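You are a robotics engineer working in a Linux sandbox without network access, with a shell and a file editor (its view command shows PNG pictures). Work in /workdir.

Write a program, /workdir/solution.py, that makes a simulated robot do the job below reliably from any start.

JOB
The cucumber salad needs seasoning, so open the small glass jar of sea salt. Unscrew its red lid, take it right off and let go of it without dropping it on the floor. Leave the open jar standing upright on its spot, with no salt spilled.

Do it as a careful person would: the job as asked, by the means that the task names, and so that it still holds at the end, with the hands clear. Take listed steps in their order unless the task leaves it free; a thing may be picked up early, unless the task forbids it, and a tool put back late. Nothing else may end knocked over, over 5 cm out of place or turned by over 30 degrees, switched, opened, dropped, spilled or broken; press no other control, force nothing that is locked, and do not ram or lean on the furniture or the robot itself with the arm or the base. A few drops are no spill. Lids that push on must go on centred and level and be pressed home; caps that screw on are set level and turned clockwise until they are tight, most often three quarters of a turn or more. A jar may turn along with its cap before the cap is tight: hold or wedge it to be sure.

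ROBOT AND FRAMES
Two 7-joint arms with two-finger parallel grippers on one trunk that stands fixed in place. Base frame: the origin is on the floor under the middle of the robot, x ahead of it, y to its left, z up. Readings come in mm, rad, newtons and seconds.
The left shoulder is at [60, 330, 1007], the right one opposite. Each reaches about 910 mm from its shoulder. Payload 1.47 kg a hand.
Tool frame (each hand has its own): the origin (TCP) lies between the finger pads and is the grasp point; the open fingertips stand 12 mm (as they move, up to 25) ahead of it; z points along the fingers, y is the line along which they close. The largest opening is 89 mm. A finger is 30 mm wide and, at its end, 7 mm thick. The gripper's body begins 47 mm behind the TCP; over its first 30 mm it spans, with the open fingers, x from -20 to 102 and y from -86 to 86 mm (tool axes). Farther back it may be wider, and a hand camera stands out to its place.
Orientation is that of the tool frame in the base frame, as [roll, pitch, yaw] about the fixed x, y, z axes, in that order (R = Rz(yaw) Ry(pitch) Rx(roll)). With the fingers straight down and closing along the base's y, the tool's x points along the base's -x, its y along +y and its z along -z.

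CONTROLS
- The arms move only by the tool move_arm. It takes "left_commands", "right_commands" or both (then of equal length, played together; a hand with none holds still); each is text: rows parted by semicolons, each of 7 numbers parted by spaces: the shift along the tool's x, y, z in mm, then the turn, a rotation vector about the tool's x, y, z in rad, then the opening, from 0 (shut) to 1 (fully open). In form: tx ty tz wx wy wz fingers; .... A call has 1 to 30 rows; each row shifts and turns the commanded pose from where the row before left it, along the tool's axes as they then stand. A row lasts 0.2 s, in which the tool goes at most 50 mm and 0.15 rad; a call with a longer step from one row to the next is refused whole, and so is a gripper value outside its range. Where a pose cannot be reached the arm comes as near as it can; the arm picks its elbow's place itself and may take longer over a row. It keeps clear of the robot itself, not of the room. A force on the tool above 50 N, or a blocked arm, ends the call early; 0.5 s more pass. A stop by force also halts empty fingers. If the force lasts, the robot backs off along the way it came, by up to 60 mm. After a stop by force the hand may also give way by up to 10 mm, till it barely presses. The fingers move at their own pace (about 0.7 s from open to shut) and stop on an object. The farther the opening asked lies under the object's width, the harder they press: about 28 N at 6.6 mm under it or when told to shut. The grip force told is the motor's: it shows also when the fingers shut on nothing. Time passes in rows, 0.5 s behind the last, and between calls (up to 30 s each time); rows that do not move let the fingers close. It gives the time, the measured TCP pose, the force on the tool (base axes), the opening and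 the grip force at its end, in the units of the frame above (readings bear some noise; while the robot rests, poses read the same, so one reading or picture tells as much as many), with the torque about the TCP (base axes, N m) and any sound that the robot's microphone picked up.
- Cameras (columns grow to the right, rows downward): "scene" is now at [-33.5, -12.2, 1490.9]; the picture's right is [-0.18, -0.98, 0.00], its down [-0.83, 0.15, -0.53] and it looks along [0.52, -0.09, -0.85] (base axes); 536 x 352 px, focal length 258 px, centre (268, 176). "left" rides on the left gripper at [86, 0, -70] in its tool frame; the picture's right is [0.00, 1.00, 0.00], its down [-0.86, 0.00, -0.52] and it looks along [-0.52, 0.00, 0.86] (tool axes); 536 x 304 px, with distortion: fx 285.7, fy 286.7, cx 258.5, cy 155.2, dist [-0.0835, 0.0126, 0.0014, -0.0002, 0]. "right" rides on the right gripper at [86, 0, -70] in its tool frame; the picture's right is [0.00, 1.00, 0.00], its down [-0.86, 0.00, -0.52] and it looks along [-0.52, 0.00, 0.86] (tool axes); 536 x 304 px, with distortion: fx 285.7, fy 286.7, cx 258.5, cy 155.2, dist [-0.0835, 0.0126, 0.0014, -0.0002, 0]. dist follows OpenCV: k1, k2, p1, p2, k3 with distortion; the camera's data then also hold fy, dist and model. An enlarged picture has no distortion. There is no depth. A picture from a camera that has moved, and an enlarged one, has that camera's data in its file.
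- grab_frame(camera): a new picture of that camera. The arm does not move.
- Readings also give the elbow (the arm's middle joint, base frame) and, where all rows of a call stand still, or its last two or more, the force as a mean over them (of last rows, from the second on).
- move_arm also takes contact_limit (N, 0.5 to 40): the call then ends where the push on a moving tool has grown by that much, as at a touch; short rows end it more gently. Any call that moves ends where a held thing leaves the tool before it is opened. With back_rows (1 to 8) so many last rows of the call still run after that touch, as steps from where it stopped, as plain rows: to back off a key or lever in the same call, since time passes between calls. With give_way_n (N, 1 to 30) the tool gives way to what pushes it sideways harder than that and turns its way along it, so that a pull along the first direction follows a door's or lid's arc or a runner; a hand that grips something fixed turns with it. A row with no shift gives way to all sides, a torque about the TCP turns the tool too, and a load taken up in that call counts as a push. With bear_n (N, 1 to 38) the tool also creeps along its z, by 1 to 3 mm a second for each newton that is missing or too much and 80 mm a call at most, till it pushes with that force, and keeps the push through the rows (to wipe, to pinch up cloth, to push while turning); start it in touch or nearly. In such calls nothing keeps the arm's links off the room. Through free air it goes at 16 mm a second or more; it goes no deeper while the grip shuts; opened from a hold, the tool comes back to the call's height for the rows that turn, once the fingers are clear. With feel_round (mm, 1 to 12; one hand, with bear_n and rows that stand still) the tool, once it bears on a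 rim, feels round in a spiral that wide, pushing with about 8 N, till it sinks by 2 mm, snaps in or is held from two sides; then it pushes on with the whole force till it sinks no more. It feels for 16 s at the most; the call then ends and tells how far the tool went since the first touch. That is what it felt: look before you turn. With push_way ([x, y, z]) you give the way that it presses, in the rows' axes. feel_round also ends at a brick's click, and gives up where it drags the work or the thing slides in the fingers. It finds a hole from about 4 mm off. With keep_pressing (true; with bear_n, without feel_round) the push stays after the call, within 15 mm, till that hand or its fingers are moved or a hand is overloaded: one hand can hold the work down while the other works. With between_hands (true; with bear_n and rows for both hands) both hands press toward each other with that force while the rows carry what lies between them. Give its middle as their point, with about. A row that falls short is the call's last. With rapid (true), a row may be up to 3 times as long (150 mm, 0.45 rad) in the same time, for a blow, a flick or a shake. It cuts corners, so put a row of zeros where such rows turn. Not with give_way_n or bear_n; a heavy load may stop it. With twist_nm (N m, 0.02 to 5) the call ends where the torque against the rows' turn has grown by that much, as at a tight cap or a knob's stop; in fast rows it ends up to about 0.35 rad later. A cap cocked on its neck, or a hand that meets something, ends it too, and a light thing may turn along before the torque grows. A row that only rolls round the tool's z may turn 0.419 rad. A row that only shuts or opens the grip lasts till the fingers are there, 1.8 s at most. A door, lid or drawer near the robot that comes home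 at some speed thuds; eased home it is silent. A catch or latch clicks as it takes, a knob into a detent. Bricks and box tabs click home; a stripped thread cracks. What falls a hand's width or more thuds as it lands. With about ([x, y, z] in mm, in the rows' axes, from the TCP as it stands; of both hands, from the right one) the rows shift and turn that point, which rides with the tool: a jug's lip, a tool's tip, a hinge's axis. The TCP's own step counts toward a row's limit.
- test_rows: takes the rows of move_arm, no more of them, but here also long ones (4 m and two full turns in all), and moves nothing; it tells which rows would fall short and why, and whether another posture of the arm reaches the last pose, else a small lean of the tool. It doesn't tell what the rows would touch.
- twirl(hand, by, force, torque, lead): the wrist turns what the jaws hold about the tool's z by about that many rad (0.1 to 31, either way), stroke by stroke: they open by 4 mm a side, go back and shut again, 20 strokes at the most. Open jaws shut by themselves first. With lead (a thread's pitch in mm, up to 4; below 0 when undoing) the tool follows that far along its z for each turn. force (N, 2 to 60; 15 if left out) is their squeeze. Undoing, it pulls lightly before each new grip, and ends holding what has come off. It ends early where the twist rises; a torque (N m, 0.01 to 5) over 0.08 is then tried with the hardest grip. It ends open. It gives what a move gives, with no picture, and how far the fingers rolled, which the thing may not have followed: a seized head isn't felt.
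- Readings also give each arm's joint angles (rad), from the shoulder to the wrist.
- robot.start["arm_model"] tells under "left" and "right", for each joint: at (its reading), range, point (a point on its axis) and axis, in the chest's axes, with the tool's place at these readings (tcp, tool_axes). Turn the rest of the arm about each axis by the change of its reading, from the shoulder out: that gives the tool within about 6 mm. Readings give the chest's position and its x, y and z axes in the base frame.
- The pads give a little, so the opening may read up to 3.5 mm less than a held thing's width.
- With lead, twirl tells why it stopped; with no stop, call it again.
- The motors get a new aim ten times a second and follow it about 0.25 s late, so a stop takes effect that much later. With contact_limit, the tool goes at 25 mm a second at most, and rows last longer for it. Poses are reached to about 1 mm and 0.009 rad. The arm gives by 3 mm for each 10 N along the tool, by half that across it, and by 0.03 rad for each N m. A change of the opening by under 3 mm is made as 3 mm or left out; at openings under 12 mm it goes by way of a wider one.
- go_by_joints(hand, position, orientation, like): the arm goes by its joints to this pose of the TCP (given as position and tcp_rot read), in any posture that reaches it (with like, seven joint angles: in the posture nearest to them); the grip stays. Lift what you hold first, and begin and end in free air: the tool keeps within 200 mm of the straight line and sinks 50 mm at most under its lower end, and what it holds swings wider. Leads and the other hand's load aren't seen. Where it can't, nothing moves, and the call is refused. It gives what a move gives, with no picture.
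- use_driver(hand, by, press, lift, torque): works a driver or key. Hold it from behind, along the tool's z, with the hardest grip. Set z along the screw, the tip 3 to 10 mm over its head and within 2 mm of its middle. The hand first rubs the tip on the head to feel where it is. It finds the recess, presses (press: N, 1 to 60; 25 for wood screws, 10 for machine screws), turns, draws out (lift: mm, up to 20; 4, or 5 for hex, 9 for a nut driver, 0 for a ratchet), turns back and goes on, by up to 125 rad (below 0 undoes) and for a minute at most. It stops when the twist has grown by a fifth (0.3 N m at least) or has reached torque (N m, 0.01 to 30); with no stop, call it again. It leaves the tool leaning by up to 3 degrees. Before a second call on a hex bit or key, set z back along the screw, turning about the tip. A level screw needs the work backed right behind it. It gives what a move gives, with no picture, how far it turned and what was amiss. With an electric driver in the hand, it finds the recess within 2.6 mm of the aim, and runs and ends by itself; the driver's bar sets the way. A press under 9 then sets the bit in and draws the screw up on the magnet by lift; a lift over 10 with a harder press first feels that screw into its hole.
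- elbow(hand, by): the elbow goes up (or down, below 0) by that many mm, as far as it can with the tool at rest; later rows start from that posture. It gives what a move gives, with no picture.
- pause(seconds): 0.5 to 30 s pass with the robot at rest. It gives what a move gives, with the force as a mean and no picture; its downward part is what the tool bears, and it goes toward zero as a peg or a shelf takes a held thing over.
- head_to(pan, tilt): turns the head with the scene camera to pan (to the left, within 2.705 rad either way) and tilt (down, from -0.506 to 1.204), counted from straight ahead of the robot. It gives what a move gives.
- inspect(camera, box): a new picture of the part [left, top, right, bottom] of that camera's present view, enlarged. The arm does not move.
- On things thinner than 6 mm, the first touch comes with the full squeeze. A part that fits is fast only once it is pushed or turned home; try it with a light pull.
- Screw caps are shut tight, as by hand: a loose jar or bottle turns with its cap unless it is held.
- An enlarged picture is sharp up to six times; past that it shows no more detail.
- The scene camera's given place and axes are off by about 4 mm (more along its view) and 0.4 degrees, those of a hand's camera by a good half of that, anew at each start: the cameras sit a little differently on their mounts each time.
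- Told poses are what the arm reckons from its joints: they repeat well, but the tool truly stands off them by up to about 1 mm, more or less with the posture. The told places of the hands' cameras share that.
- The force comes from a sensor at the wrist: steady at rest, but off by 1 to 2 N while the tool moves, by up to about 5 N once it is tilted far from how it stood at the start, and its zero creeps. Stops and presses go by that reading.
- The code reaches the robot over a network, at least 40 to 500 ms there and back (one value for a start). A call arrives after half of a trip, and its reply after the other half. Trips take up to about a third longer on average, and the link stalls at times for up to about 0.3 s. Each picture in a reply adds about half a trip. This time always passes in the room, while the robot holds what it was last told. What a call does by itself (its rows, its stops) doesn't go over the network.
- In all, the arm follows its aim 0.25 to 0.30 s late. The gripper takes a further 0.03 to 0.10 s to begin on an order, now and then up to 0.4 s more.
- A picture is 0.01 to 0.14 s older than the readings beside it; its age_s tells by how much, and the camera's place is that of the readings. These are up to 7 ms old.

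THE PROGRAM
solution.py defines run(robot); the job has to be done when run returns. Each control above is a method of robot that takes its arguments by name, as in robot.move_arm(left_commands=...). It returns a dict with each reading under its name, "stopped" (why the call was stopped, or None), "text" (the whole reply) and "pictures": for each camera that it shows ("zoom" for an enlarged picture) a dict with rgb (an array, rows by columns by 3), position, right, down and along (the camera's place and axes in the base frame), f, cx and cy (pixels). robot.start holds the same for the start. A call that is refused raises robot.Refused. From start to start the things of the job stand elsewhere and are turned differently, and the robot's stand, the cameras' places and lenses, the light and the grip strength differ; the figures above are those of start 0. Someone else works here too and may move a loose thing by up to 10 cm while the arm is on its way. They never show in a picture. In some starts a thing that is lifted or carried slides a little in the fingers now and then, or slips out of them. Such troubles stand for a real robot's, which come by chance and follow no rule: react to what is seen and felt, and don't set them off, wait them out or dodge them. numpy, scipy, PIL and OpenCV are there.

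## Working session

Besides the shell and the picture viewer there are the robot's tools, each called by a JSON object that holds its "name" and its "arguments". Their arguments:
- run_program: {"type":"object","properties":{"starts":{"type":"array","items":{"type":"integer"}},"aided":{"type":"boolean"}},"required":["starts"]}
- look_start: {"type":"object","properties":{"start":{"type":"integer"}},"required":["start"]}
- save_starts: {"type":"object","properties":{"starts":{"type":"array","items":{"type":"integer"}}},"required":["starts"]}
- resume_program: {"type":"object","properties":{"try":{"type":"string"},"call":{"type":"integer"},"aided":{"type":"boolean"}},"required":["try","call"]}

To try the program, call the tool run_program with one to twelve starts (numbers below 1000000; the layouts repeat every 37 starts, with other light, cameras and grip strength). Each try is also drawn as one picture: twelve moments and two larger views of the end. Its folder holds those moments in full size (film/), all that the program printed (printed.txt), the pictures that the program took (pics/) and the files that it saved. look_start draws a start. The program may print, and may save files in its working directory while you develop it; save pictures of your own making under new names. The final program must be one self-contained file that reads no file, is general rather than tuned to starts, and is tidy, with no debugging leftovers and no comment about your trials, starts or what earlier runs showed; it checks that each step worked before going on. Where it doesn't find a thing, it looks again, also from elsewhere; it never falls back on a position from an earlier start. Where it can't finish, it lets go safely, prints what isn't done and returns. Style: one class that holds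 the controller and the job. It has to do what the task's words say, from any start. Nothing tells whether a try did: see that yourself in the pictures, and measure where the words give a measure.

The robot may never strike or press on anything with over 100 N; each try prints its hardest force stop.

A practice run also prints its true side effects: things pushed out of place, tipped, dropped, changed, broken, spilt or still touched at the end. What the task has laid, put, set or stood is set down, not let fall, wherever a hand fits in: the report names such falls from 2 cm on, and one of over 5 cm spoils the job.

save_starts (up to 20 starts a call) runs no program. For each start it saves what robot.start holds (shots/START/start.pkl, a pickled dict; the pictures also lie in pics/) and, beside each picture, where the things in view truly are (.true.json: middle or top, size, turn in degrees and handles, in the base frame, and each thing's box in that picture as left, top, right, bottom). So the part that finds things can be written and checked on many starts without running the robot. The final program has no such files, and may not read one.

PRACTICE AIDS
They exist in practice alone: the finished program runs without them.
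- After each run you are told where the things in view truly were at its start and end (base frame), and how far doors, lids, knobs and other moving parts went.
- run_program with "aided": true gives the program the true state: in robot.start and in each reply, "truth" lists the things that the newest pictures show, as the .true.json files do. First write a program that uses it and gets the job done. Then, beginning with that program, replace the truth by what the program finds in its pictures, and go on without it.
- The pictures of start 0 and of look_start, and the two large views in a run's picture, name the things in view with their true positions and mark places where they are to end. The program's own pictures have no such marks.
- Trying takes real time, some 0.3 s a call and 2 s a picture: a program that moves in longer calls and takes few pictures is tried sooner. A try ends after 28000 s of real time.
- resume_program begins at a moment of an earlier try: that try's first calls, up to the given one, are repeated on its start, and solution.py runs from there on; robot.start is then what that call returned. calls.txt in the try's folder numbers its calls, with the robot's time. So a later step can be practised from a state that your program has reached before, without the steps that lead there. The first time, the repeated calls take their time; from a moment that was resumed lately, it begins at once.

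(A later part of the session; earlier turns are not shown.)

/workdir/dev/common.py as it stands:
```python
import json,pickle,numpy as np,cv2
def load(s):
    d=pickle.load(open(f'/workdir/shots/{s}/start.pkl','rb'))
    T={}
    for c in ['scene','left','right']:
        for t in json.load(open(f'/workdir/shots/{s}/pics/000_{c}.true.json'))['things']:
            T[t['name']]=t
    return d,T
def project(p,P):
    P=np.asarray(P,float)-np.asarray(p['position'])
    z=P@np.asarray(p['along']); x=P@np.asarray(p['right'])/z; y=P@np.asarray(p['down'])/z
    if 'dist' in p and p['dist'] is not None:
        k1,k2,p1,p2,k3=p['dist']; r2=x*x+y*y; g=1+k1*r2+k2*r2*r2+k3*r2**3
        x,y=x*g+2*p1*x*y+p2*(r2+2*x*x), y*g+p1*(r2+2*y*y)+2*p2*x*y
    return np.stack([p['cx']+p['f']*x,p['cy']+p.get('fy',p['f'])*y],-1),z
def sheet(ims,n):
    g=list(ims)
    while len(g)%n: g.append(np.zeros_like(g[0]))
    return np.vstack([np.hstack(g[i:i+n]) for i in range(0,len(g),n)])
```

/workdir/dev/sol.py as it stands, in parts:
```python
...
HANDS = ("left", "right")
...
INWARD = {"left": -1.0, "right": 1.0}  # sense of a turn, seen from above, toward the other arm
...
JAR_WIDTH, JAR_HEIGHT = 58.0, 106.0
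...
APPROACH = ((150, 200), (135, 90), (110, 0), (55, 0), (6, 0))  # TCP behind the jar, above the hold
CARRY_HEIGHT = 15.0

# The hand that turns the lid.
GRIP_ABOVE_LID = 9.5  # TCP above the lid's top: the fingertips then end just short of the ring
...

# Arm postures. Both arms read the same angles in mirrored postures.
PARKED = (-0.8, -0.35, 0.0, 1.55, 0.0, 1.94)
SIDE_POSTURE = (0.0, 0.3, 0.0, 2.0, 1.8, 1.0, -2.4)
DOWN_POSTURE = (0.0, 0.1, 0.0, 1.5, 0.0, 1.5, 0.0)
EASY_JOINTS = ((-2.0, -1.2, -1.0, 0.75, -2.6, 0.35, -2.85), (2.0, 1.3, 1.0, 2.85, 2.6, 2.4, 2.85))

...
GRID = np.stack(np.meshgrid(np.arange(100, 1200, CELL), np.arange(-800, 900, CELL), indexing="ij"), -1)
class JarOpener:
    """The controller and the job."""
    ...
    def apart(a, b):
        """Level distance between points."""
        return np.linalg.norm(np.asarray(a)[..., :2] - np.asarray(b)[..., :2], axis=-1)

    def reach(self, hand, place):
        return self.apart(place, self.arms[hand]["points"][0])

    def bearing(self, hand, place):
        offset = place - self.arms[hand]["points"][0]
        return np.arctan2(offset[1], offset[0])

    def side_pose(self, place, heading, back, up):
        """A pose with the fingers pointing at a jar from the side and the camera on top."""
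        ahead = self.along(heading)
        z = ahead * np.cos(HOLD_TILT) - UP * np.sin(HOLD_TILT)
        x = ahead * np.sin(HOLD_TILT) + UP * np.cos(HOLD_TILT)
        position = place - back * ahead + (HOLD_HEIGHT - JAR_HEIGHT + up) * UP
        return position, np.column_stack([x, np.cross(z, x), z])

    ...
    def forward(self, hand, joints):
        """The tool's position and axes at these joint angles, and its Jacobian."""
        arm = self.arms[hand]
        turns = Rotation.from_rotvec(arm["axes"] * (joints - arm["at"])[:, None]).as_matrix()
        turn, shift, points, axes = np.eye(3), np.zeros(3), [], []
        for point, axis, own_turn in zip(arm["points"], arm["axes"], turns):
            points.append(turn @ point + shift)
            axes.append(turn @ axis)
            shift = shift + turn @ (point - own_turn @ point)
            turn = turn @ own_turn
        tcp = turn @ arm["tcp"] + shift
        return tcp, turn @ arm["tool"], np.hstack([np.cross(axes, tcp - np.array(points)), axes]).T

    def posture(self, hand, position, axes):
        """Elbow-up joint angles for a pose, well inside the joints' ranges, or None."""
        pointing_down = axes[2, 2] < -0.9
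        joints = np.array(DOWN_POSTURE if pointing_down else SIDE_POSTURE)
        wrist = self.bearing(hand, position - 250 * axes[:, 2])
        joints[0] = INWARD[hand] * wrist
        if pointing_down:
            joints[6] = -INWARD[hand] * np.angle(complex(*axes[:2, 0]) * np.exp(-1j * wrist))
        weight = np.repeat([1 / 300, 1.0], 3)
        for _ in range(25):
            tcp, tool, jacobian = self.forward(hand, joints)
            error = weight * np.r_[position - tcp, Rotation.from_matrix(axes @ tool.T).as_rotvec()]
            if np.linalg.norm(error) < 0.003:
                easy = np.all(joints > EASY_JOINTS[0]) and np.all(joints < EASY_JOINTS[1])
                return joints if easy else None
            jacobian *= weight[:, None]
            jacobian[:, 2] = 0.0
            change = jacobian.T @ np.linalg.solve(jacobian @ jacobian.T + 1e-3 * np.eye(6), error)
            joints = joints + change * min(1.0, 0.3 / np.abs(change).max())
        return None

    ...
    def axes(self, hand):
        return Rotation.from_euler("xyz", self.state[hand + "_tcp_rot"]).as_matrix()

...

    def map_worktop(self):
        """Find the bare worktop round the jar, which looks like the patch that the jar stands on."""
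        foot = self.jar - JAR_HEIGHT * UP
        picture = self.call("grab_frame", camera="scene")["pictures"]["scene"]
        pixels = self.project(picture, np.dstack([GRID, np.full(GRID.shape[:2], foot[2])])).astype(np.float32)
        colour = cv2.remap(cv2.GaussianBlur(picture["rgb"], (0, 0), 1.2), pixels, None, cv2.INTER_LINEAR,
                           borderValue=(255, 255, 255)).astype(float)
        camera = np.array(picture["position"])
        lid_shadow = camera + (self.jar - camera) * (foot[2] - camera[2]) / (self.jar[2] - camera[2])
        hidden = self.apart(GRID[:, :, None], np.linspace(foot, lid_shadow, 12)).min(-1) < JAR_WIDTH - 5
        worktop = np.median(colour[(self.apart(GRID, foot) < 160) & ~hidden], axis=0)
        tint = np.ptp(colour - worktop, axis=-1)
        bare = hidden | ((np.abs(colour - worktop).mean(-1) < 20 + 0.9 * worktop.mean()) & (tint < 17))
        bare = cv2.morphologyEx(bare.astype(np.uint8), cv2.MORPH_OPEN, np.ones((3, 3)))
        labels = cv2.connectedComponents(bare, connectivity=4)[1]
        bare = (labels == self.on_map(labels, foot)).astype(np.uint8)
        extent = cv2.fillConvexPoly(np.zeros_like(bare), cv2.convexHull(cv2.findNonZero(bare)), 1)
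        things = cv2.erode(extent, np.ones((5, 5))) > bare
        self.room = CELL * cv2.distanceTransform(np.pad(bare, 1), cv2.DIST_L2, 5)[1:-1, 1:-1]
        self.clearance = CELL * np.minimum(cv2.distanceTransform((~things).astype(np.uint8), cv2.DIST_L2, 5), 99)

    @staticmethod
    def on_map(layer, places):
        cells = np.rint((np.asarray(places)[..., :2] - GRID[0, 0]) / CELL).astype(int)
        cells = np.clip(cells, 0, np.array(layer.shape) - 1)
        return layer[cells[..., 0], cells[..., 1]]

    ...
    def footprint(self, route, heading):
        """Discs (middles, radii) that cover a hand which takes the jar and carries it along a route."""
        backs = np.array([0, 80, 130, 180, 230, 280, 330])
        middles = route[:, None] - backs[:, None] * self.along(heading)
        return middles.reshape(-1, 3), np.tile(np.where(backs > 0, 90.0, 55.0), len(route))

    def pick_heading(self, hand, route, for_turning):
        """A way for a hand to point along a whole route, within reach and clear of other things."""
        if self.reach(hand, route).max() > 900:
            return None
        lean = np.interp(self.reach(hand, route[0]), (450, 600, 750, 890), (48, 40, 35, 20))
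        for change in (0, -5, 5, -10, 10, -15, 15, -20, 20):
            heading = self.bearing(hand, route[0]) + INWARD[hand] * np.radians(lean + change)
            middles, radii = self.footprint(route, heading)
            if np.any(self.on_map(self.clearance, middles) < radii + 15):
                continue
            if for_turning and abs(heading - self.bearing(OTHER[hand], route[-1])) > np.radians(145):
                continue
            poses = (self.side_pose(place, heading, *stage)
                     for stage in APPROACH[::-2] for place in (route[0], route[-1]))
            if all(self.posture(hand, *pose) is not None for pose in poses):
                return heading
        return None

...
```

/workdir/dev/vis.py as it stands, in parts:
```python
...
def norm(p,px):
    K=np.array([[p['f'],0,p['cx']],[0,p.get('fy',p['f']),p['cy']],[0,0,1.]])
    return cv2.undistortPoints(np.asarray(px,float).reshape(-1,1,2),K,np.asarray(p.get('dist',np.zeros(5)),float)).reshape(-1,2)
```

```bash
cd /workdir; cut -c1-230 runs/006_start4/log.txt; cat runs/006_start6/log.txt | cut -c1-230
```

```text
1 t2 go_b l n1  [ 279.9  556.8 1250.3] q -0.74 -0.35 -0.04 1.55 -0.01 1.94 -2.38 F [ 0.3 -0.5  0. ] Tz 0.00 w 88.8 0.2 | oth  | sal [821. -65. 971.] y77 t0  
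2 t6 go_b r n1  [ 280.9 -556.9 1249.5] q -0.74 -0.35 -0.04 1.55 -0.01 1.94 -2.42 F [ 0.  -0.1  0.2] Tz 0.00 w 88.8 0.1 | oth  | sal [821. -65. 971.] y77 t0  
    4 LOOK scene (0.0, -19.5) [ 827.2  -71.2 1021.1] err [ 6.2 -6.2 -4.7] [ 828.  -71. 1021.]:1.00 [ 827.  -71. 1021.]:1.00
    PLAN holder left carrier left {'left': -55} work [ 620.  -140.  1021.1] lid [ 580. -270.] 0.0s
7 t12 go_b l n1  [ 741.4   51.9 1170.4] q 0.22 0.35 0.04 1.53 1.68 0.71 -1.87 F [ 0.7 -0.2 -0.6] Tz -0.11 w 88.8 0.0 | oth  | sal [821. -65. 971.] y77 t0 red [ 821.  -65. 1019.] y77 t0  
    9 LOOK left (0.0, -19.5) [ 818.2  -61.9 1025.7] err [-2.8  3.1 -0.1] [ 818.  -61. 1027.]:1.00 [ 818.  -62. 1026.]:1.00
10 t15 move l n6  [ 741.9   49.1 1065.4] q 0.19 0.45 0.07 1.64 1.91 0.74 -2.18 F [ 0.7  0.  -0.2] Tz -0.12 w 88.8 0.1 | oth  | sal [821. -65. 971.] y77 t0 red [ 821.  -65. 1019.] y77 t0  
    12 LOOK left (0.0, -19.5) [ 818.   -62.1 1026.4] err [-3.   2.9  0.6] [ 818.  -61. 1027.]:1.00 [ 818.  -62. 1026.]:1.00
13 t21 move l n5 cl [754.8  28.  974.1] q 0.20 0.64 0.08 1.59 2.03 0.77 -2.37 F [ 0.7  0.1 -0.2] Tz -0.13 w 88.8 0.1 | oth  | sal [821. -65. 971.] y77 t0 red [ 821.  -65. 1019.] y77 t0  
    14 LOOK left (0.0, -19.5) [ 818.4  -61.7 1026.8] err [-2.6  3.3  1. ] [ 818.  -62. 1027.]:1.00
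15 t25 move l n3 cl [786.8 -16.3 976.4] q 0.28 0.78 0.08 1.34 1.98 0.67 -2.27 F [ 1.  -0.1 -0.1] Tz -0.14 w 88.8 0.0 | oth  | sal [821. -65. 971.] y77 t0 red [ 821.  -65. 1019.] y77 t0  
    16 LOOK left (0.0, -19.5) [ 818.4  -61.4 1027.1] err [-2.6  3.6  1.3] [ 818.  -61. 1027.]:1.00
17 t28 move l n3 cl [815.1 -56.8 975.7] q 0.35 0.95 0.07 1.06 1.91 0.60 -2.14 F [ 0.6  0.  -0.2] Tz -0.11 w 88.8 0.1 | oth  | sal [821. -65. 971.] y77 t0 red [ 821.  -65. 1019.] y77 t0  
    18 LOOK left (0.0, -19.5) [ 818.1  -61.5 1027.1] err [-2.9  3.5  1.3] [ 818.  -61. 1027.]:1.00
19 t30 move l n1 cl [815.  -56.4 976.6] q 0.35 0.95 0.07 1.06 1.91 0.60 -2.14 F [ 0.8  0.  -0.2] Tz -0.13 w 88.8 0.0 | oth  | sal [821. -65. 971.] y77 t0 red [ 821.  -65. 1019.] y77 t0  
20 t32 move l n1  [814.8 -56.3 976.8] q 0.35 0.95 0.07 1.07 1.92 0.59 -2.15 F [ 0.4 -1.  -0.1] Tz -0.12 w 56.4 28.1 | oth  | sal [821. -64. 972.] y78 t0 red [ 821.  -64. 1019.] y78 t0  
    21 LOOK left (0.0, -19.5) [ 818.7  -60.3 1027.2] err [-2.3  3.7  0.4] [ 819.  -60. 1027.]:1.00
22 t34 move l n3  [815.  -56.8 990.9] q 0.35 0.93 0.06 1.07 1.89 0.59 -2.11 F [ 0.7  0.  -2.9] Tz -0.13 w 56.4 27.8 | oth  | sal [821. -65. 986.] y78 t0 red [ 821.  -65. 1033.] y78 t0  
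23 t39 move l n18  [ 615.3 -136.5  993.3] q 0.50 0.46 0.17 1.77 2.54 0.54 -2.74 F [ 0.8  0.  -2.7] Tz -0.13 w 56.4 27.5 | oth  | sal [ 622. -144.  988.] y78 t0 red [ 622. -144. 1035.] y78 t0  
24 t43 move l n14 cl [ 615.6 -136.   976.9] q 0.50 0.48 0.16 1.78 2.56 0.58 -2.77 F [ 0.6  0.3 -0.5] Tz -0.11 w 56.4 27.9 | oth  | sal [ 622. -144.  972.] y78 t0 red [ 622. -144. 1019.] y78 t0 | STOP stopped in row 14 (left hand):
25 t45 move l n1  [ 615.3 -136.1  975.7] q 0.50 0.48 0.16 1.78 2.57 0.58 -2.77 F [ 0.7  0.  -0.2] Tz -0.12 w 88.8 0.1 | oth  | sal [ 622. -144.  971.] y78 t0 red [ 622. -144. 1019.] y78 t0  
    26 LOOK left (0.0, -19.5) [ 619.2 -140.2 1027.2] err [-2.8  3.8  1.4] [ 619. -140. 1027.]:1.00
27 t47 move l n1 cl [ 615.5 -134.8  975.9] q 0.50 0.48 0.16 1.79 2.56 0.58 -2.77 F [ 0.6 -0.1 -0.1] Tz -0.10 w 88.8 0.0 | oth  | sal [ 622. -144.  971.] y78 t0 red [ 622. -144. 1019.] y78 t0  
    28 LOOK left (0.0, -19.5) [ 619.3 -139.9 1027.1] err [-2.7  4.1  1.3] [ 619. -140. 1027.]:1.00
29 t48 move l n1 cl [ 616.5 -135.1  976.7] q 0.50 0.48 0.15 1.78 2.57 0.59 -2.78 F [ 0.7 -0.3 -0.2] Tz -0.09 w 88.8 0.1 | oth  | sal [ 622. -144.  971.] y78 t0 red [ 622. -144. 1019.] y78 t0  
30 t50 move l n1  [ 616.1 -134.8  976.8] q 0.50 0.48 0.16 1.79 2.56 0.59 -2.77 F [ 0.3 -1.2 -0.2] Tz -0.12 w 56.0 27.6 | oth  | sal [ 623. -143.  972.] y79 t0 red [ 623. -143. 1019.] y79 t0  
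    31 LOOK left (0.0, -19.5) [ 620.1 -139.  1027. ] err [-2.9  4.   0.2] [ 620. -139. 1027.]:1.00
32 t57 go_b r n1  [ 533.4 -168.1 1177.6] q 0.29 0.17 0.04 1.22 -0.01 1.75 1.91 F [ 0.1 -0.1  0. ] Tz -0.01 w 88.8 0.0 | oth [0.5 0.6 0.1] | sal [ 623. -142.  972.] y79 t0 red [ 623. -142. 1019.] y79 t0  
33 t59 move r n5  [ 620.1 -139.6 1081.2] q 0.30 0.45 0.04 1.11 -0.02 1.58 1.92 F [ 0.1  0.1 -0.3] Tz -0.01 w 68.0 0.1 | oth [ 1.   0.2 -0.2] | sal [ 623. -142.  972.] y79 t0 red [ 623. -142. 1019.] y79 t0  
    34 LOOK left (0.0, -19.5) [ 620.1 -138.5 1027.1] err [-2.9  3.5  0.3] [ 620. -138. 1027.]:1.00
    35 LOOK right (0.0, -19.5) [ 622.  -143.2 1025.8] err [-1.  -1.2 -1. ] [ 622. -143. 1026.]:1.00
36 t63 move r n6 cl [ 620.7 -140.7 1036.2] q 0.30 0.41 0.04 1.31 -0.02 1.42 1.91 F [ 0.1 -0.1  0.2] Tz -0.01 w 68.0 0.1 | oth [ 0.9  0.5 -0.3] | sal [ 623. -142.  972.] y79 t0 red [ 623. -142. 1019.] y79 t0  
37 t64 move r n1  [ 621.5 -141.3 1036.8] q 0.30 0.41 0.04 1.31 -0.02 1.42 1.91 F [ 2.5 -1.1  0.2] Tz 0.02 w 50.8 27.8 | oth [-2.2  0.5  0. ] | sal [ 622. -143.  972.] y79 t0 red [ 622. -143. 1019.] y79 t0  
38 t67 move r n9  [ 621.5 -141.6 1037.8] q 0.18 0.42 0.19 1.29 -0.07 1.44 0.72 F [-1.  -1.7  0.2] Tz -0.03 w 50.8 28.1 | oth [ 1.6  1.8 -0.2] | sal [ 623. -141.  972.] y80 t0 red [ 623. -141. 1020.] y149 t0  
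39 t68 move r n1  [ 621.4 -140.5 1037.8] q 0.18 0.42 0.19 1.29 -0.07 1.44 0.72 F [0.  0.  0.1] Tz -0.01 w 63.6 0.1 | oth [-0.2  0.2 -0.3] | sal [ 622. -143.  972.] y79 t0 red [ 622. -143. 1020.] y148 t0  
40 t71 move r n9  [ 621.1 -142.3 1036.7] q 0.31 0.41 0.02 1.31 -0.01 1.42 1.90 F [ 0.2 -0.1 -0.1] Tz -0.01 w 63.6 0.1 | oth [ 0.3  0.  -0.2] | sal [ 623. -143.  972.] y79 t0 red [ 623. -143. 1020.] y148 t0  
41 t73 move r n1  [ 621.4 -141.9 1037.2] q 0.31 0.41 0.02 1.31 -0.01 1.42 1.90 F [2.8 0.4 1.7] Tz 0.00 w 50.4 27.6 | oth [-1.1 -1.5 -0.4] | sal [ 622. -143.  972.] y79 t0 red [ 622. -143. 1020.] y148 t0  
42 t76 move r n9  [ 620.9 -142.6 1037.9] q 0.19 0.42 0.18 1.29 -0.06 1.44 0.71 F [-0.7 -0.5  0.2] Tz -0.03 w 50.4 28.5 | oth [ 1.1  0.1 -0.4] | sal [ 623. -142.  972.] y79 t0 red [ 623. -142. 1021.] y-142 t0  
43 t77 move r n1  [ 620.9 -142.6 1038. ] q 0.19 0.42 0.18 1.29 -0.06 1.44 0.71 F [ 0.1 -0.1  0. ] Tz -0.01 w 63.6 0.1 | oth [ 1.3  0.5 -0.3] | sal [ 623. -142.  972.] y79 t0 red [ 623. -142. 1021.] y-142 t0  
44 t80 move r n9  [ 621.8 -141.9 1036. ] q 0.32 0.42 0.00 1.29 0.00 1.43 1.90 F [ 0.2 -0.1  0. ] Tz -0.01 w 63.6 0.1 | oth [ 1.2  0.4 -0.2] | sal [ 623. -142.  972.] y79 t0 red [ 623. -142. 1021.] y-142 t0  
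45 t82 move r n1  [ 621.9 -142.  1036.5] q 0.32 0.42 0.00 1.29 0.00 1.44 1.90 F [ 1.5  0.2 -0.1] Tz -0.02 w 50.4 27.6 | oth [-1.1  0.  -0.2] | sal [ 622. -143.  972.] y79 t0 red [ 622. -143. 1021.] y-142 t0  
46 t84 move r n9  [ 621.3 -142.2 1037.3] q 0.20 0.42 0.16 1.29 -0.07 1.44 0.71 F [-1.  -0.5  0.5] Tz -0.02 w 50.4 28.0 | oth [ 1.3  0.7 -0.1] | sal [ 623. -142.  972.] y79 t0 red [ 623. -142. 1021.] y-72 t0  
47 t86 move r n1  [ 621.3 -142.1 1037.3] q 0.20 0.42 0.16 1.29 -0.07 1.44 0.71 F [0.  0.1 0. ] Tz -0.01 w 64.0 0.1 | oth [ 1.4  1.  -0.1] | sal [ 623. -142.  972.] y79 t0 red [ 623. -142. 1021.] y-72 t0  
48 t88 move r n9  [ 621.8 -141.7 1038.3] q 0.33 0.42 -0.01 1.28 0.00 1.45 1.90 F [0.1 0.1 0. ] Tz 0.00 w 64.0 0.0 | oth [1.7 0.7 0. ] | sal [ 623. -142.  972.] y79 t0 red [ 623. -142. 1021.] y-72 t0  
49 t90 move r n1  [ 621.8 -141.9 1038.5] q 0.33 0.42 -0.01 1.28 0.00 1.44 1.90 F [1.5 0.1 0. ] Tz -0.02 w 50.4 27.5 | oth [-0.5  0.  -0.2] | sal [ 622. -143.  972.] y79 t0 red [ 622. -143. 1021.] y-72 t0  
50 t93 move r n9  [ 621.3 -142.1 1039.3] q 0.21 0.42 0.15 1.29 -0.07 1.44 0.71 F [ 0.  -0.2  0.1] Tz -0.01 w 50.4 28.0 | oth [ 0.9  0.9 -0.1] | sal [ 623. -142.  972.] y79 t0 red [ 623. -142. 1022.] y-2 t0  
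51 t96 move r n12 cl [ 621.3 -141.8 1051.6] q 0.22 0.42 0.15 1.24 -0.07 1.48 0.71 F [ 0.2 -0.1 -0.3] Tz -0.01 w 50.4 27.7 | oth [1.2 1.  0. ] | sal [ 623. -142.  972.] y79 t0 red [ 623. -141. 1034.] y-2 t0  
52 t98 move r n1  [ 621.3 -141.8 1061.1] q 0.22 0.43 0.15 1.21 -0.07 1.51 0.71 F [ 0.1  0.  -0.1] Tz -0.01 w 50.4 27.8 | oth [ 1.5  0.8 -0.1] | sal [ 623. -142.  972.] y79 t0 red [ 623. -142. 1044.] y-2 t0  
53 t100 move r n7  [ 579.6 -270.8 1060.6] q 0.10 0.15 0.01 1.59 0.00 1.40 1.08 F [-0.1  0.4 -0.2] Tz -0.01 w 50.4 27.4 | oth [ 1.1  0.7 -0.1] | sal [ 623. -142.  972.] y79 t0 red [ 581. -271. 1043.] y-38 t1  
54 t102 move r n6  [ 580.2 -270.3  960.6] q 0.10 0.18 0.01 1.84 0.00 1.12 1.08 F [ 0.1 -0.1  0.1] Tz -0.01 w 50.4 27.3 | oth [1.  0.6 0. ] | sal [ 623. -142.  972.] y79 t0 red [ 582. -271.  943.] y-37 t1  
55 t106 move r n20 cl [ 580.  -270.1  945.1] q 0.10 0.20 0.01 1.87 0.00 1.08 1.08 F [0.  0.  0.6] Tz -0.01 w 50.4 27.3 | oth [ 0.9  0.4 -0.1] | sal [ 623. -142.  972.] y79 t0 red [ 581. -270.  928.] y-37 t1 | STOP stopped in row 1
56 t107 move r n1  [ 580.  -270.1  945.1] q 0.10 0.20 0.01 1.87 0.00 1.08 1.08 F [ 0.1 -0.1  0. ] Tz -0.01 w 67.6 0.0 | oth [ 0.9  0.4 -0.1] | sal [ 623. -142.  972.] y79 t0 red [ 581. -271.  927.] y-37 t0  
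57 t109 move r n5  [ 579.5 -269.7 1081.9] q 0.10 0.16 0.01 1.52 0.00 1.46 1.08 F [ 0.  -0.1  0.3] Tz -0.01 w 67.6 0.1 | oth [ 0.8  0.4 -0.1] | sal [ 623. -142.  972.] y79 t0 red [ 581. -271.  927.] y-37 t0  
    58 LOOK left (-18.0, -19.5) [ 620.2 -138.8 1026.3] err [-2.8  3.2 -0.5] [ 578. -261.  957.]:0.63 [ 620. -139. 1026.]:1.00
    60 LOOK right (0.0, -15.0) [ 579.8 -271.6  933.6] err [-1.2 -0.6 -0.8] [ 577. -268.  927.]:0.95 [ 580. -272.  934.]:1.00
61 t112 move r n4  [ 557.3 -272.9 1176.5] q 0.10 0.17 0.01 1.23 0.00 1.74 1.08 F [ 0.2  0.2 -0.3] Tz 0.00 w 67.6 0.0 | oth [ 1.3 -0.3  0. ] | sal [ 623. -142.  972.] y79 t0 red [ 581. -271.  927.] y-37 t0  
62 t114 go_b r n1  [ 279.9 -557.3 1249.9] q -0.78 -0.35 -0.01 1.55 -0.00 1.94 1.08 F [0.4 0.1 0.1] Tz 0.00 w 67.6 0.1 | oth [ 1.   0.4 -0.1] | sal [ 623. -142.  972.] y79 t0 red [ 581. -271.  927.] y-37 t0  
63 t116 move l n3  [ 616.2 -134.5  991.4] q 0.50 0.46 0.16 1.78 2.54 0.56 -2.74 F [ 0.9 -0.2 -3. ] Tz -0.14 w 56.0 27.7 | oth  | sal [ 622. -142.  986.] y79 t0 red [ 581. -271.  927.] y-37 t0  
64 t120 move l n18  [815.7 -56.  991.9] q 0.36 0.93 0.04 1.07 1.92 0.61 -2.11 F [ 0.9  0.2 -3. ] Tz -0.16 w 56.0 27.4 | oth  | sal [822. -63. 986.] y79 t0 red [ 581. -271.  927.] y-37 t0  
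65 t124 move l n14 cl [815.5 -55.5 976.8] q 0.36 0.95 0.04 1.07 1.94 0.61 -2.15 F [1.2 0.3 0.1] Tz -0.16 w 56.0 27.8 | oth  | sal [822. -63. 972.] y79 t0 red [ 581. -271.  927.] y-37 t0 | STOP stopped in row 14 (left hand): touch 
66 t125 move l n1  [815.5 -55.6 976.7] q 0.36 0.95 0.04 1.07 1.94 0.61 -2.15 F [1.  0.2 0. ] Tz -0.17 w 88.4 0.1 | oth  | sal [822. -63. 971.] y79 t0 red [ 581. -271.  927.] y-37 t0  
    67 LOOK left (-18.0, -19.5) [ 819.3  -59.5 1026.2] err [-2.7  3.5  0.4] [ 819.  -60. 1026.]:1.00
68 t128 move l n5  [778.   -2.9 986.5] q 0.26 0.72 0.07 1.42 2.01 0.71 -2.29 F [ 0.9  0.3 -0.4] Tz -0.17 w 88.8 0.0 | oth  | sal [822. -63. 971.] y79 t0 red [ 581. -271.  927.] y-37 t0  
69 t130 move l n7  [ 733.8   63.8 1175.7] q 0.21 0.31 0.03 1.58 1.70 0.73 -1.89 F [ 0.8  0.1 -0.1] Tz -0.15 w 88.8 0.1 | oth  | sal [822. -63. 971.] y79 t0 red [ 581. -271.  927.] y-37 t0  
    71 LOOK left (-18.0, -19.5) [ 820.8  -61.9 1021.7] err [-1.2  1.1 -4.1] [ 581. -255.  962.]:0.70 [ 819.  -59. 1027.]:1.00 [ 821.  -62. 1022.]:0.98
The jar stands open on its spot and its lid lies on the worktop.
1 t1 go_b l n1  [ 280.1  557.4 1249.6] q -0.80 -0.35 0.00 1.55 0.00 1.94 2.46 F [-0.1 -0.3  0.1] Tz -0.01 w 88.7 0.1 | oth  | sal [537. 425. 971.] y-111 t0 red [ 537.  425. 1019.] y-111 t0  
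2 t5 go_b r n1  [ 280.9 -556.2 1249.7] q -0.74 -0.35 -0.04 1.55 -0.01 1.94 -2.22 F [-0.1  0.2 -0.1] Tz 0.00 w 88.7 0.0 | oth  | sal [537. 425. 971.] y-111 t0 red [ 537.  425. 1019.] y-111 t0  
    4 LOOK scene (0.0, -19.5) [ 541.3  422.8 1030.3] err [ 4.3 -2.2  4.5] [ 538.  421. 1034.]:1.00 [ 541.  423. 1030.]:1.00
Stopped, as there is no free place where both hands reach the jar.
Not done, or not seen to be done: take the lid off, lay it on the worktop, leave the open jar on its spot.
```

View /workdir/runs/006_start4/film.png

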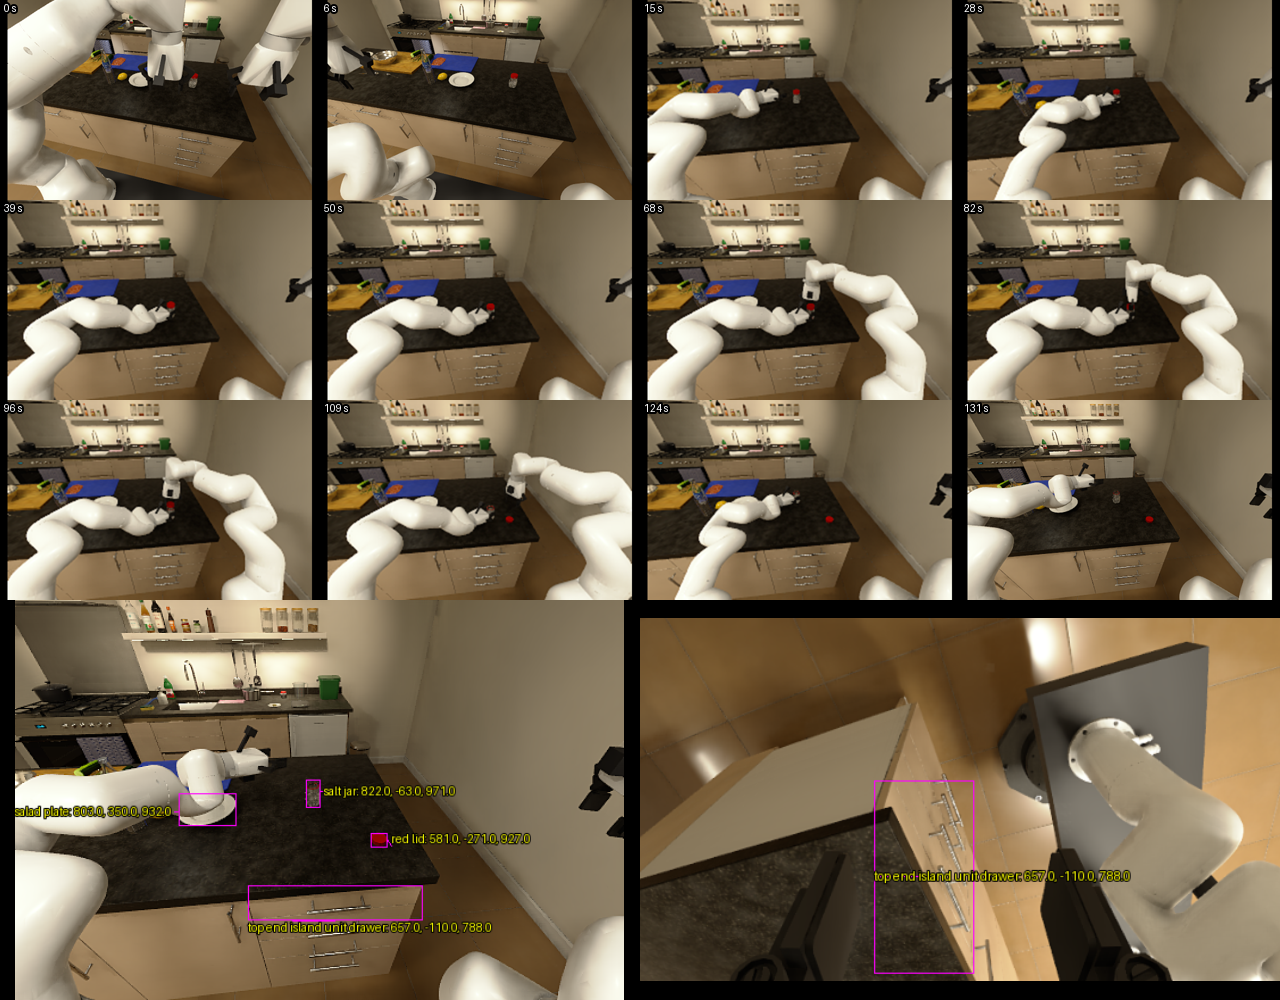

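View /workdir/runs/006_start6/film.png

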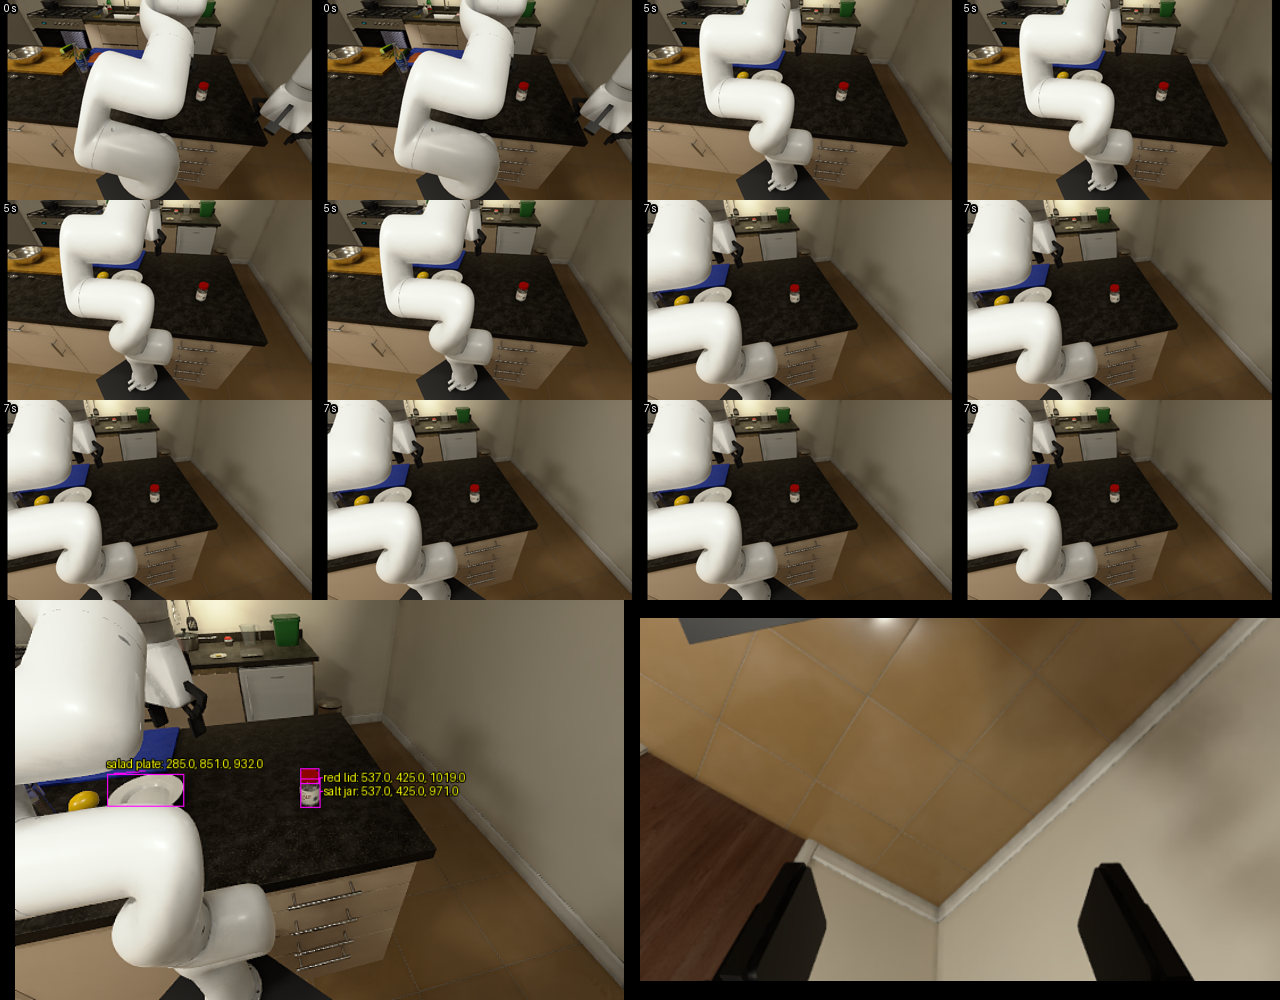

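View /workdir/runs/006_start6/map.png

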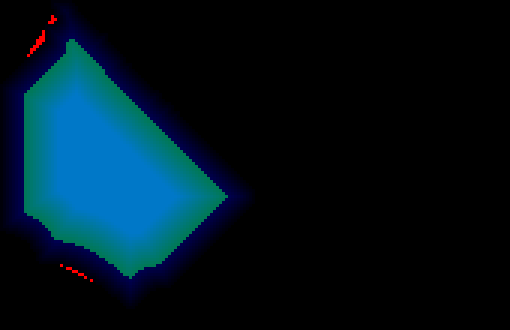

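```bash
cd /workdir/dev; cat > off.py <<'E'
import sys,numpy as np,pickle
sys.path.insert(0,'/workdir/dev')
import sol
from common import load
np.set_printoptions(precision=2,suppress=True,linewidth=200)
class R:
    Refused=Exception
    def __init__(s,st): s.start=st
def mk(s,run=None):
    d,T=load(s); j=sol.JarOpener(R(d))
    if run:
        m=np.load(f'/workdir/runs/{run}/map.npz'); j.room=m['room']; j.clearance=m['clearance']; j.jar=m['jar']
    return j,T
E
python - <<'E'
from off import *
import sol
j,T=mk(6,'006_start6')
print(j.jar,[j.arms[h]['points'][0] for h in sol.HANDS],[j.reach(h,j.jar) for h in sol.HANDS])
easy=sol.EASY_JOINTS
sol.EASY_JOINTS=((-9,)*7,(9,)*7)
for hand,place in (('right',j.jar),('right',np.array([520,340,1026.])),('right',np.array([520,280,1026.])),('left',j.jar),('left',np.array([520,300,1026.]))):
  print(hand,place,j.reach(hand,place),np.degrees(j.bearing(hand,place)),j.on_map(j.room,place))
  for lean in (0,10,20,30,40,50,60,70):
    h=j.bearing(hand,place)+sol.INWARD[hand]*np.radians(lean)
    m,r=j.footprint(place[None],h)
    print('  ',lean,(j.on_map(j.clearance,m)-r).min().round(),[j.posture(hand,*j.side_pose(place,h,*st)) for st in sol.APPROACH[::-2]])
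print(np.array(j.robot.start['arm_model']['left']['range']))
E
```

```text
[ 541.28  422.77 1030.3 ] [array([  59.87,  330.12, 1006.9 ]), array([  60.13, -329.88, 1006.9 ])] [np.float64(490.2446239705313), np.float64(893.2959480662995)]
right [ 541.28  422.77 1030.3 ] 893.2959480662995 57.41025420910342 279.99994
   0 240.0 [array([ 1.12,  1.43,  0.  ,  0.29,  1.61, -0.12, -1.6 ]), array([ 1.  ,  0.65,  0.  ,  1.47,  3.14,  0.4 , -3.14]), array([ 1.  ,  0.4 ,  0.  ,  1.29,  3.11, -0.04, -3.11])]
   10 254.0 [array([ 1.03,  1.19,  0.  ,  0.62,  2.12,  0.16, -2.15]), array([ 0.95,  0.66,  0.  ,  1.48,  2.63,  0.46, -2.71]), array([ 1.  ,  0.35,  0.  ,  1.48,  2.05,  0.2 , -2.08])]
   20 268.0 [array([ 0.97,  1.16,  0.  ,  0.71,  1.9 ,  0.39, -1.99]), array([ 0.87,  0.69,  0.  ,  1.46,  2.23,  0.61, -2.41]), array([ 0.87,  0.37,  0.  ,  1.48,  1.77,  0.48, -1.88])]
   30 271.0 [array([ 0.91,  1.24,  0.  ,  0.6 ,  1.68,  0.61, -1.81]), array([ 0.79,  0.78,  0.  ,  1.35,  1.94,  0.79, -2.21]), array([ 0.75,  0.48,  0.  ,  1.34,  1.6 ,  0.76, -1.77])]
   40 271.0 [None, array([ 0.71,  0.94,  0.  ,  1.11,  1.7 ,  0.98, -2.04]), array([ 0.66,  0.69,  0.  ,  1.04,  1.48,  1.03, -1.66])]
   50 271.0 [None, array([ 0.65,  1.33,  0.  ,  0.45,  1.48,  1.2 , -1.73]), None]
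   60 271.0 [None, None, None]
   70 271.0 [None, None, None]
right [ 520.  340. 1026.] 812.5345732951921 55.530510539716644 209.99997
   0 292.0 [array([ 0.97,  0.75,  0.  ,  1.33,  3.14,  0.35, -3.14]), array([ 0.97,  0.4 ,  0.  ,  1.89,  3.14,  0.56, -3.14]), array([ 0.97,  0.09,  0.  ,  1.71,  3.14,  0.08, -3.14])]
   10 303.0 [array([ 0.95,  0.74,  0.  ,  1.36,  2.65,  0.41, -2.71]), array([ 0.89,  0.41,  0.  ,  1.89,  2.7 ,  0.61, -2.81]), array([ 0.94,  0.07,  0.  ,  1.82,  2.23,  0.25, -2.28])]
   20 303.0 [array([ 0.91,  0.75,  0.  ,  1.38,  2.29,  0.55, -2.44]), array([ 0.8 ,  0.45,  0.  ,  1.85,  2.33,  0.73, -2.56]), array([ 0.81,  0.1 ,  0.  ,  1.83,  1.88,  0.53, -2.02])]
   30 303.0 [array([ 0.85,  0.79,  0.  ,  1.33,  2.02,  0.72, -2.25]), array([ 0.71,  0.53,  0.  ,  1.75,  2.03,  0.88, -2.38]), array([ 0.68,  0.2 ,  0.  ,  1.72,  1.69,  0.81, -1.91])]
   40 303.0 [array([ 0.79,  0.87,  0.  ,  1.22,  1.8 ,  0.9 , -2.11]), array([ 0.63,  0.65,  0.  ,  1.57,  1.78,  1.05, -2.24]), array([ 0.57,  0.37,  0.  ,  1.5 ,  1.55,  1.07, -1.83])]
   50 303.0 [array([ 0.74,  1.  ,  0.  ,  1.01,  1.63,  1.08, -1.99]), array([ 0.57,  0.83,  0.  ,  1.29,  1.59,  1.23, -2.1 ]), array([ 0.5 ,  0.61,  0.  ,  1.15,  1.46,  1.31, -1.73])]
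   60 303.0 [array([ 0.69,  1.33,  0.  ,  0.45,  1.47,  1.3 , -1.75]), array([ 0.53,  1.12,  0.  ,  0.81,  1.45,  1.43, -1.92]), None]
   70 303.0 [None, None, None]
right [ 520.  280. 1026.] 763.8241373510004 52.98241907197442 167.99997
   0 332.0 [array([ 0.92,  0.57,  0.  ,  1.62,  3.14,  0.46, -3.14]), array([ 0.92,  0.26,  0.  ,  2.1 ,  3.14,  0.63, -3.14]), array([ 0.92, -0.07,  0.  ,  1.91,  3.14,  0.11, -3.14])]
   10 346.0 [array([ 0.89,  0.57,  0.  ,  1.63,  2.72,  0.51, -2.8 ]), array([ 0.84,  0.27,  0.  ,  2.09,  2.72,  0.68, -2.85]), array([ 0.89, -0.09,  0.  ,  2.  ,  2.27,  0.27, -2.32])]
   20 349.0 [array([ 0.84,  0.59,  0.  ,  1.64,  2.37,  0.63, -2.54]), array([ 0.74,  0.32,  0.  ,  2.05,  2.35,  0.79, -2.61]), array([ 0.74, -0.06,  0.  ,  2.01,  1.9 ,  0.56, -2.04])]
   30 349.0 [array([ 0.78,  0.63,  0.  ,  1.6 ,  2.09,  0.78, -2.37]), array([ 0.64,  0.4 ,  0.  ,  1.95,  2.04,  0.93, -2.45]), array([ 0.6 ,  0.05,  0.  ,  1.9 ,  1.7 ,  0.85, -1.94])]
   40 349.0 [array([ 0.72,  0.7 ,  0.  ,  1.5 ,  1.86,  0.94, -2.24]), array([ 0.55,  0.52,  0.  ,  1.79,  1.8 ,  1.09, -2.32]), array([ 0.49,  0.21,  0.  ,  1.71,  1.57,  1.11, -1.89])]
   50 349.0 [array([ 0.67,  0.8 ,  0.  ,  1.34,  1.68,  1.11, -2.13]), array([ 0.49,  0.67,  0.  ,  1.55,  1.61,  1.26, -2.2 ]), array([ 0.42,  0.43,  0.  ,  1.41,  1.47,  1.34, -1.82])]
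   60 349.0 [array([ 0.63,  0.95,  0.  ,  1.1 ,  1.53,  1.3 , -2.02]), array([ 0.46,  0.88,  0.  ,  1.2 ,  1.46,  1.44, -2.08]), array([ 0.38,  0.74,  0.  ,  0.95,  1.41,  1.57, -1.69])]
   70 349.0 [array([ 0.6 ,  1.24,  0.  ,  0.61,  1.43,  1.51, -1.84]), None, None]
left [ 541.28  422.77 1030.3 ] 490.2446239705313 10.893145906978067 279.99994
   0 130.0 [array([-0.19, -0.27,  0.  ,  2.71,  3.14,  0.71, -3.14]), array([-0.19, -0.76,  0.  ,  3.03,  3.14,  0.55, -3.14]), array([-0.19, -1.06,  0.  ,  2.57,  3.13, -0.21, -3.13])]
   10 80.0 [array([-0.28, -0.27,  0.  ,  2.71,  2.75,  0.75, -2.89]), array([-0.38, -0.73,  0.  ,  3.04,  2.54,  0.67, -2.7 ]), array([-0.18, -1.26,  0.  ,  2.92,  1.19,  0.17, -1.21])]
   20 28.0 [array([-0.39, -0.23,  0.  ,  2.69,  2.4 ,  0.86, -2.7 ]), array([-0.65, -0.59,  0.  ,  2.99,  2.08,  0.96, -2.51]), array([-0.78, -1.09,  0.  ,  2.79,  1.47,  0.93, -1.62])]
   30 -24.0 [array([-0.5 , -0.16,  0.  ,  2.65,  2.1 ,  1.01, -2.58]), array([-0.85, -0.38,  0.  ,  2.85,  1.78,  1.21, -2.48]), array([-1.04, -0.81,  0.  ,  2.64,  1.46,  1.35, -1.8 ])]
   40 -76.0 [array([-0.6 , -0.07,  0.  ,  2.56,  1.85,  1.17, -2.51]), array([-0.95, -0.17,  0.  ,  2.66,  1.57,  1.38, -2.49]), array([-1.12, -0.54,  0.  ,  2.45,  1.4 ,  1.57, -1.92])]
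   50 -80.0 [array([-0.66,  0.04,  0.  ,  2.44,  1.65,  1.31, -2.47]), array([-0.98,  0.02,  0.  ,  2.46,  1.41,  1.5 , -2.48]), array([-1.12, -0.29,  0.  ,  2.24,  1.33,  1.73, -1.99])]
   60 -62.0 [array([-0.7 ,  0.15,  0.  ,  2.29,  1.48,  1.44, -2.44]), array([-0.97,  0.19,  0.  ,  2.24,  1.27,  1.62, -2.46]), array([-1.1 , -0.05,  0.  ,  2.  ,  1.27,  1.86, -2.02])]
   70 -26.0 [array([-0.71,  0.27,  0.  ,  2.13,  1.34,  1.57, -2.42]), array([-0.95,  0.36,  0.  ,  2.01,  1.17,  1.74, -2.43]), array([-1.05,  0.17,  0.  ,  1.73,  1.23,  1.99, -2.01])]
left [ 520.  300. 1026.] 461.1170272284466 -3.7457044718183434 181.99997
   0 184.0 [array([ 0.07, -0.37,  0.  ,  2.81,  3.14,  0.71, -3.14]), array([ 0.07, -0.94,  0.  ,  3.12,  3.14,  0.45, -3.14]), array([ 0.07, -1.18,  0.  ,  2.62,  3.14, -0.29, -3.14])]
   10 132.0 [array([-0.03, -0.36,  0.  ,  2.81,  2.74,  0.75, -2.88]), array([-0.12, -0.91,  0.  ,  3.14,  2.47,  0.6 , -2.62]), array([-0.03, -1.46,  0.  ,  3.01,  1.  ,  0.32, -1.02])]
   20 78.0 [array([-0.16, -0.32,  0.  ,  2.79,  2.38,  0.88, -2.69]), array([-0.47, -0.73,  0.  ,  3.09,  1.99,  0.99, -2.43]), array([-0.71, -1.21,  0.  ,  2.85,  1.43,  1.12, -1.57])]
   30 22.0 [array([-0.28, -0.24,  0.  ,  2.74,  2.07,  1.04, -2.58]), array([-0.69, -0.45,  0.  ,  2.93,  1.7 ,  1.27, -2.47]), array([-0.93, -0.89,  0.  ,  2.69,  1.43,  1.49, -1.79])]
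   40 -26.0 [array([-0.39, -0.14,  0.  ,  2.65,  1.82,  1.2 , -2.52]), array([-0.77, -0.22,  0.  ,  2.73,  1.51,  1.42, -2.5 ]), array([-0.97, -0.6 ,  0.  ,  2.5 ,  1.37,  1.67, -1.93])]
   50 -26.0 [array([-0.45, -0.03,  0.  ,  2.53,  1.62,  1.34, -2.49]), array([-0.79, -0.03,  0.  ,  2.53,  1.35,  1.54, -2.51]), array([-0.95, -0.34,  0.  ,  2.29,  1.3 ,  1.8 , -2.01])]
   60 -2.0 [array([-0.49,  0.09,  0.  ,  2.38,  1.45,  1.46, -2.47]), array([-0.77,  0.14,  0.  ,  2.31,  1.23,  1.64, -2.49]), array([-0.9 , -0.11,  0.  ,  2.06,  1.24,  1.91, -2.05])]
   70 48.0 [array([-0.5 ,  0.21,  0.  ,  2.23,  1.31,  1.59, -2.46]), array([-0.73,  0.31,  0.  ,  2.09,  1.13,  1.75, -2.47]), array([-0.85,  0.11,  0.  ,  1.81,  1.2 ,  2.03, -2.05])]
[[-3.05  3.05]
 [-2.02  2.06]
 [-3.05  3.05]
 [-0.05  3.16]
 [-3.05  3.05]
 [-1.66  3.11]
 [-3.05  3.05]]
```

```bash
cd /workdir; python - <<'E'
s=open('dev/sol.py').read()
def rep(old,new):
    global s
    assert s.count(old)==1,(s.count(old),old)
    s=s.replace(old,new)
rep('''"""The tool's position and axes at these joint angles, and its Jacobian."""''','''"""The tool's position and axes at these joint angles, and the joints' points and axes."""''')
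rep('''        tcp = turn @ arm["tcp"] + shift
        return tcp, turn @ arm["tool"], np.hstack([np.cross(axes, tcp - np.array(points)), axes]).T
''','''        return turn @ arm["tcp"] + shift, turn @ arm["tool"], np.array(points), np.array(axes)
''')
rep('''tcp, tool, jacobian = self.forward(hand, joints)''','''tcp, tool, points, hinges = self.forward(hand, joints)''')
rep('''            jacobian *= weight[:, None]
''','''            jacobian = weight[:, None] * np.hstack([np.cross(hinges, tcp - points), hinges]).T
''')
rep("(-2.0, -1.2, -1.0, 0.75, -2.6, 0.35, -2.85)","(-2.0, -1.2, -1.0, 0.5, -2.6, 0.3, -2.85)")
rep("if self.reach(hand, route).max() > 900:","if self.reach(hand, route).max() > SIDE_REACH:")
rep('''CARRY_HEIGHT = 15.0
''','''CARRY_HEIGHT = 15.0
SIDE_REACH = 910.0
''')
rep('''        camera = np.array(picture["position"])
        lid_shadow = camera + (self.jar - camera) * (foot[2] - camera[2]) / (self.jar[2] - camera[2])
        hidden = self.apart(GRID[:, :, None], np.linspace(foot, lid_shadow, 12)).min(-1) < JAR_WIDTH - 5
''','''        hidden = self.hidden_cells(picture, [foot, self.jar], JAR_WIDTH - 10)
''')
rep('''        things = cv2.erode(extent, np.ones((5, 5))) > bare
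''','''        things = cv2.erode(extent, np.ones((5, 5))) > bare
        for hand in HANDS:
            links = self.forward(hand, np.array(self.state[hand + "_joint angles"]))[2]
            things &= ~self.hidden_cells(picture, links, ARM_RADIUS)
''')
rep('''    def map_worktop(self):
''','''    def hidden_cells(self, picture, line, radius):
        """The map cells that a body round a line of points hides from a camera."""
        camera = np.array(picture["position"])
        rays = np.dstack([GRID, np.full(GRID.shape[:2], self.jar[2] - JAR_HEIGHT)]) - camera
        rays /= np.linalg.norm(rays, axis=-1, keepdims=True)
        points = np.linspace(line[:-1], line[1:], 8).reshape(-1, 3) - camera
        return np.any((rays @ points.T) ** 2 > np.sum(points ** 2, axis=1) - radius ** 2, axis=-1)

    def map_worktop(self):
''')
rep('''# Arm postures. Both arms read the same angles in mirrored postures.
''','''# The arms. Both read the same angles in mirrored postures.
ARM_RADIUS = 75.0
''')
open('dev/sol.py','w').write(s)
E
ls runs/006_start6/pics; cat runs/006_start6/calls.txt; cat dev/vis.py | head -30; python - <<'E'
import pickle,numpy as np
np.set_printoptions(precision=0,suppress=True)
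d=pickle.load(open('/workdir/shots/6/start.pkl','rb')); print(np.array(d['arm_model']['left']['point'])+[0,0,1007],d['arm_model']['left']['at'])
E
```

```text
000_left.json
000_left.png
000_right.json
000_right.png
000_scene.json
000_scene.png
003_scene.json
003_scene.png
004_zoom.json
004_zoom.png
006_scene.json
006_scene.png
1 1.4 s go_by_joints
2 4.9 s go_by_joints
3 5.0 s grab_frame
4 5.3 s inspect
5 6.9 s head_to
6 7.1 s grab_frame
import numpy as np, cv2, json
from scipy.optimize import least_squares
def loadpic(path):
    p=json.load(open(path[:-4]+'.json')); p={k:(np.array(v) if isinstance(v,list) else v) for k,v in p.items()}
    p['rgb']=cv2.imread(path)[:,:,::-1].copy(); return p
def red(rgb):
    r,g,b=rgb.astype(float).transpose(2,0,1); o=np.maximum(g,b)
    return ((r-o>35)&(o<0.5*r)).astype('u1')
def norm(p,px):
    K=np.array([[p['f'],0,p['cx']],[0,p.get('fy',p['f']),p['cy']],[0,0,1.]])
    return cv2.undistortPoints(np.asarray(px,float).reshape(-1,1,2),K,np.asarray(p.get('dist',np.zeros(5)),float)).reshape(-1,2)
[[  60.  330. 1007.]
 [  60.  330. 1007.]
 [ -36.  166. 1230.]
 [  -1.  189. 1262.]
 [ 246.  363. 1442.]
 [ 246.  363. 1442.]
 [ 305.  410. 1345.]] [-1.04057, -0.70424, 0.36634, 1.90852, 0.24749, 1.89438, 2.46632]
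```

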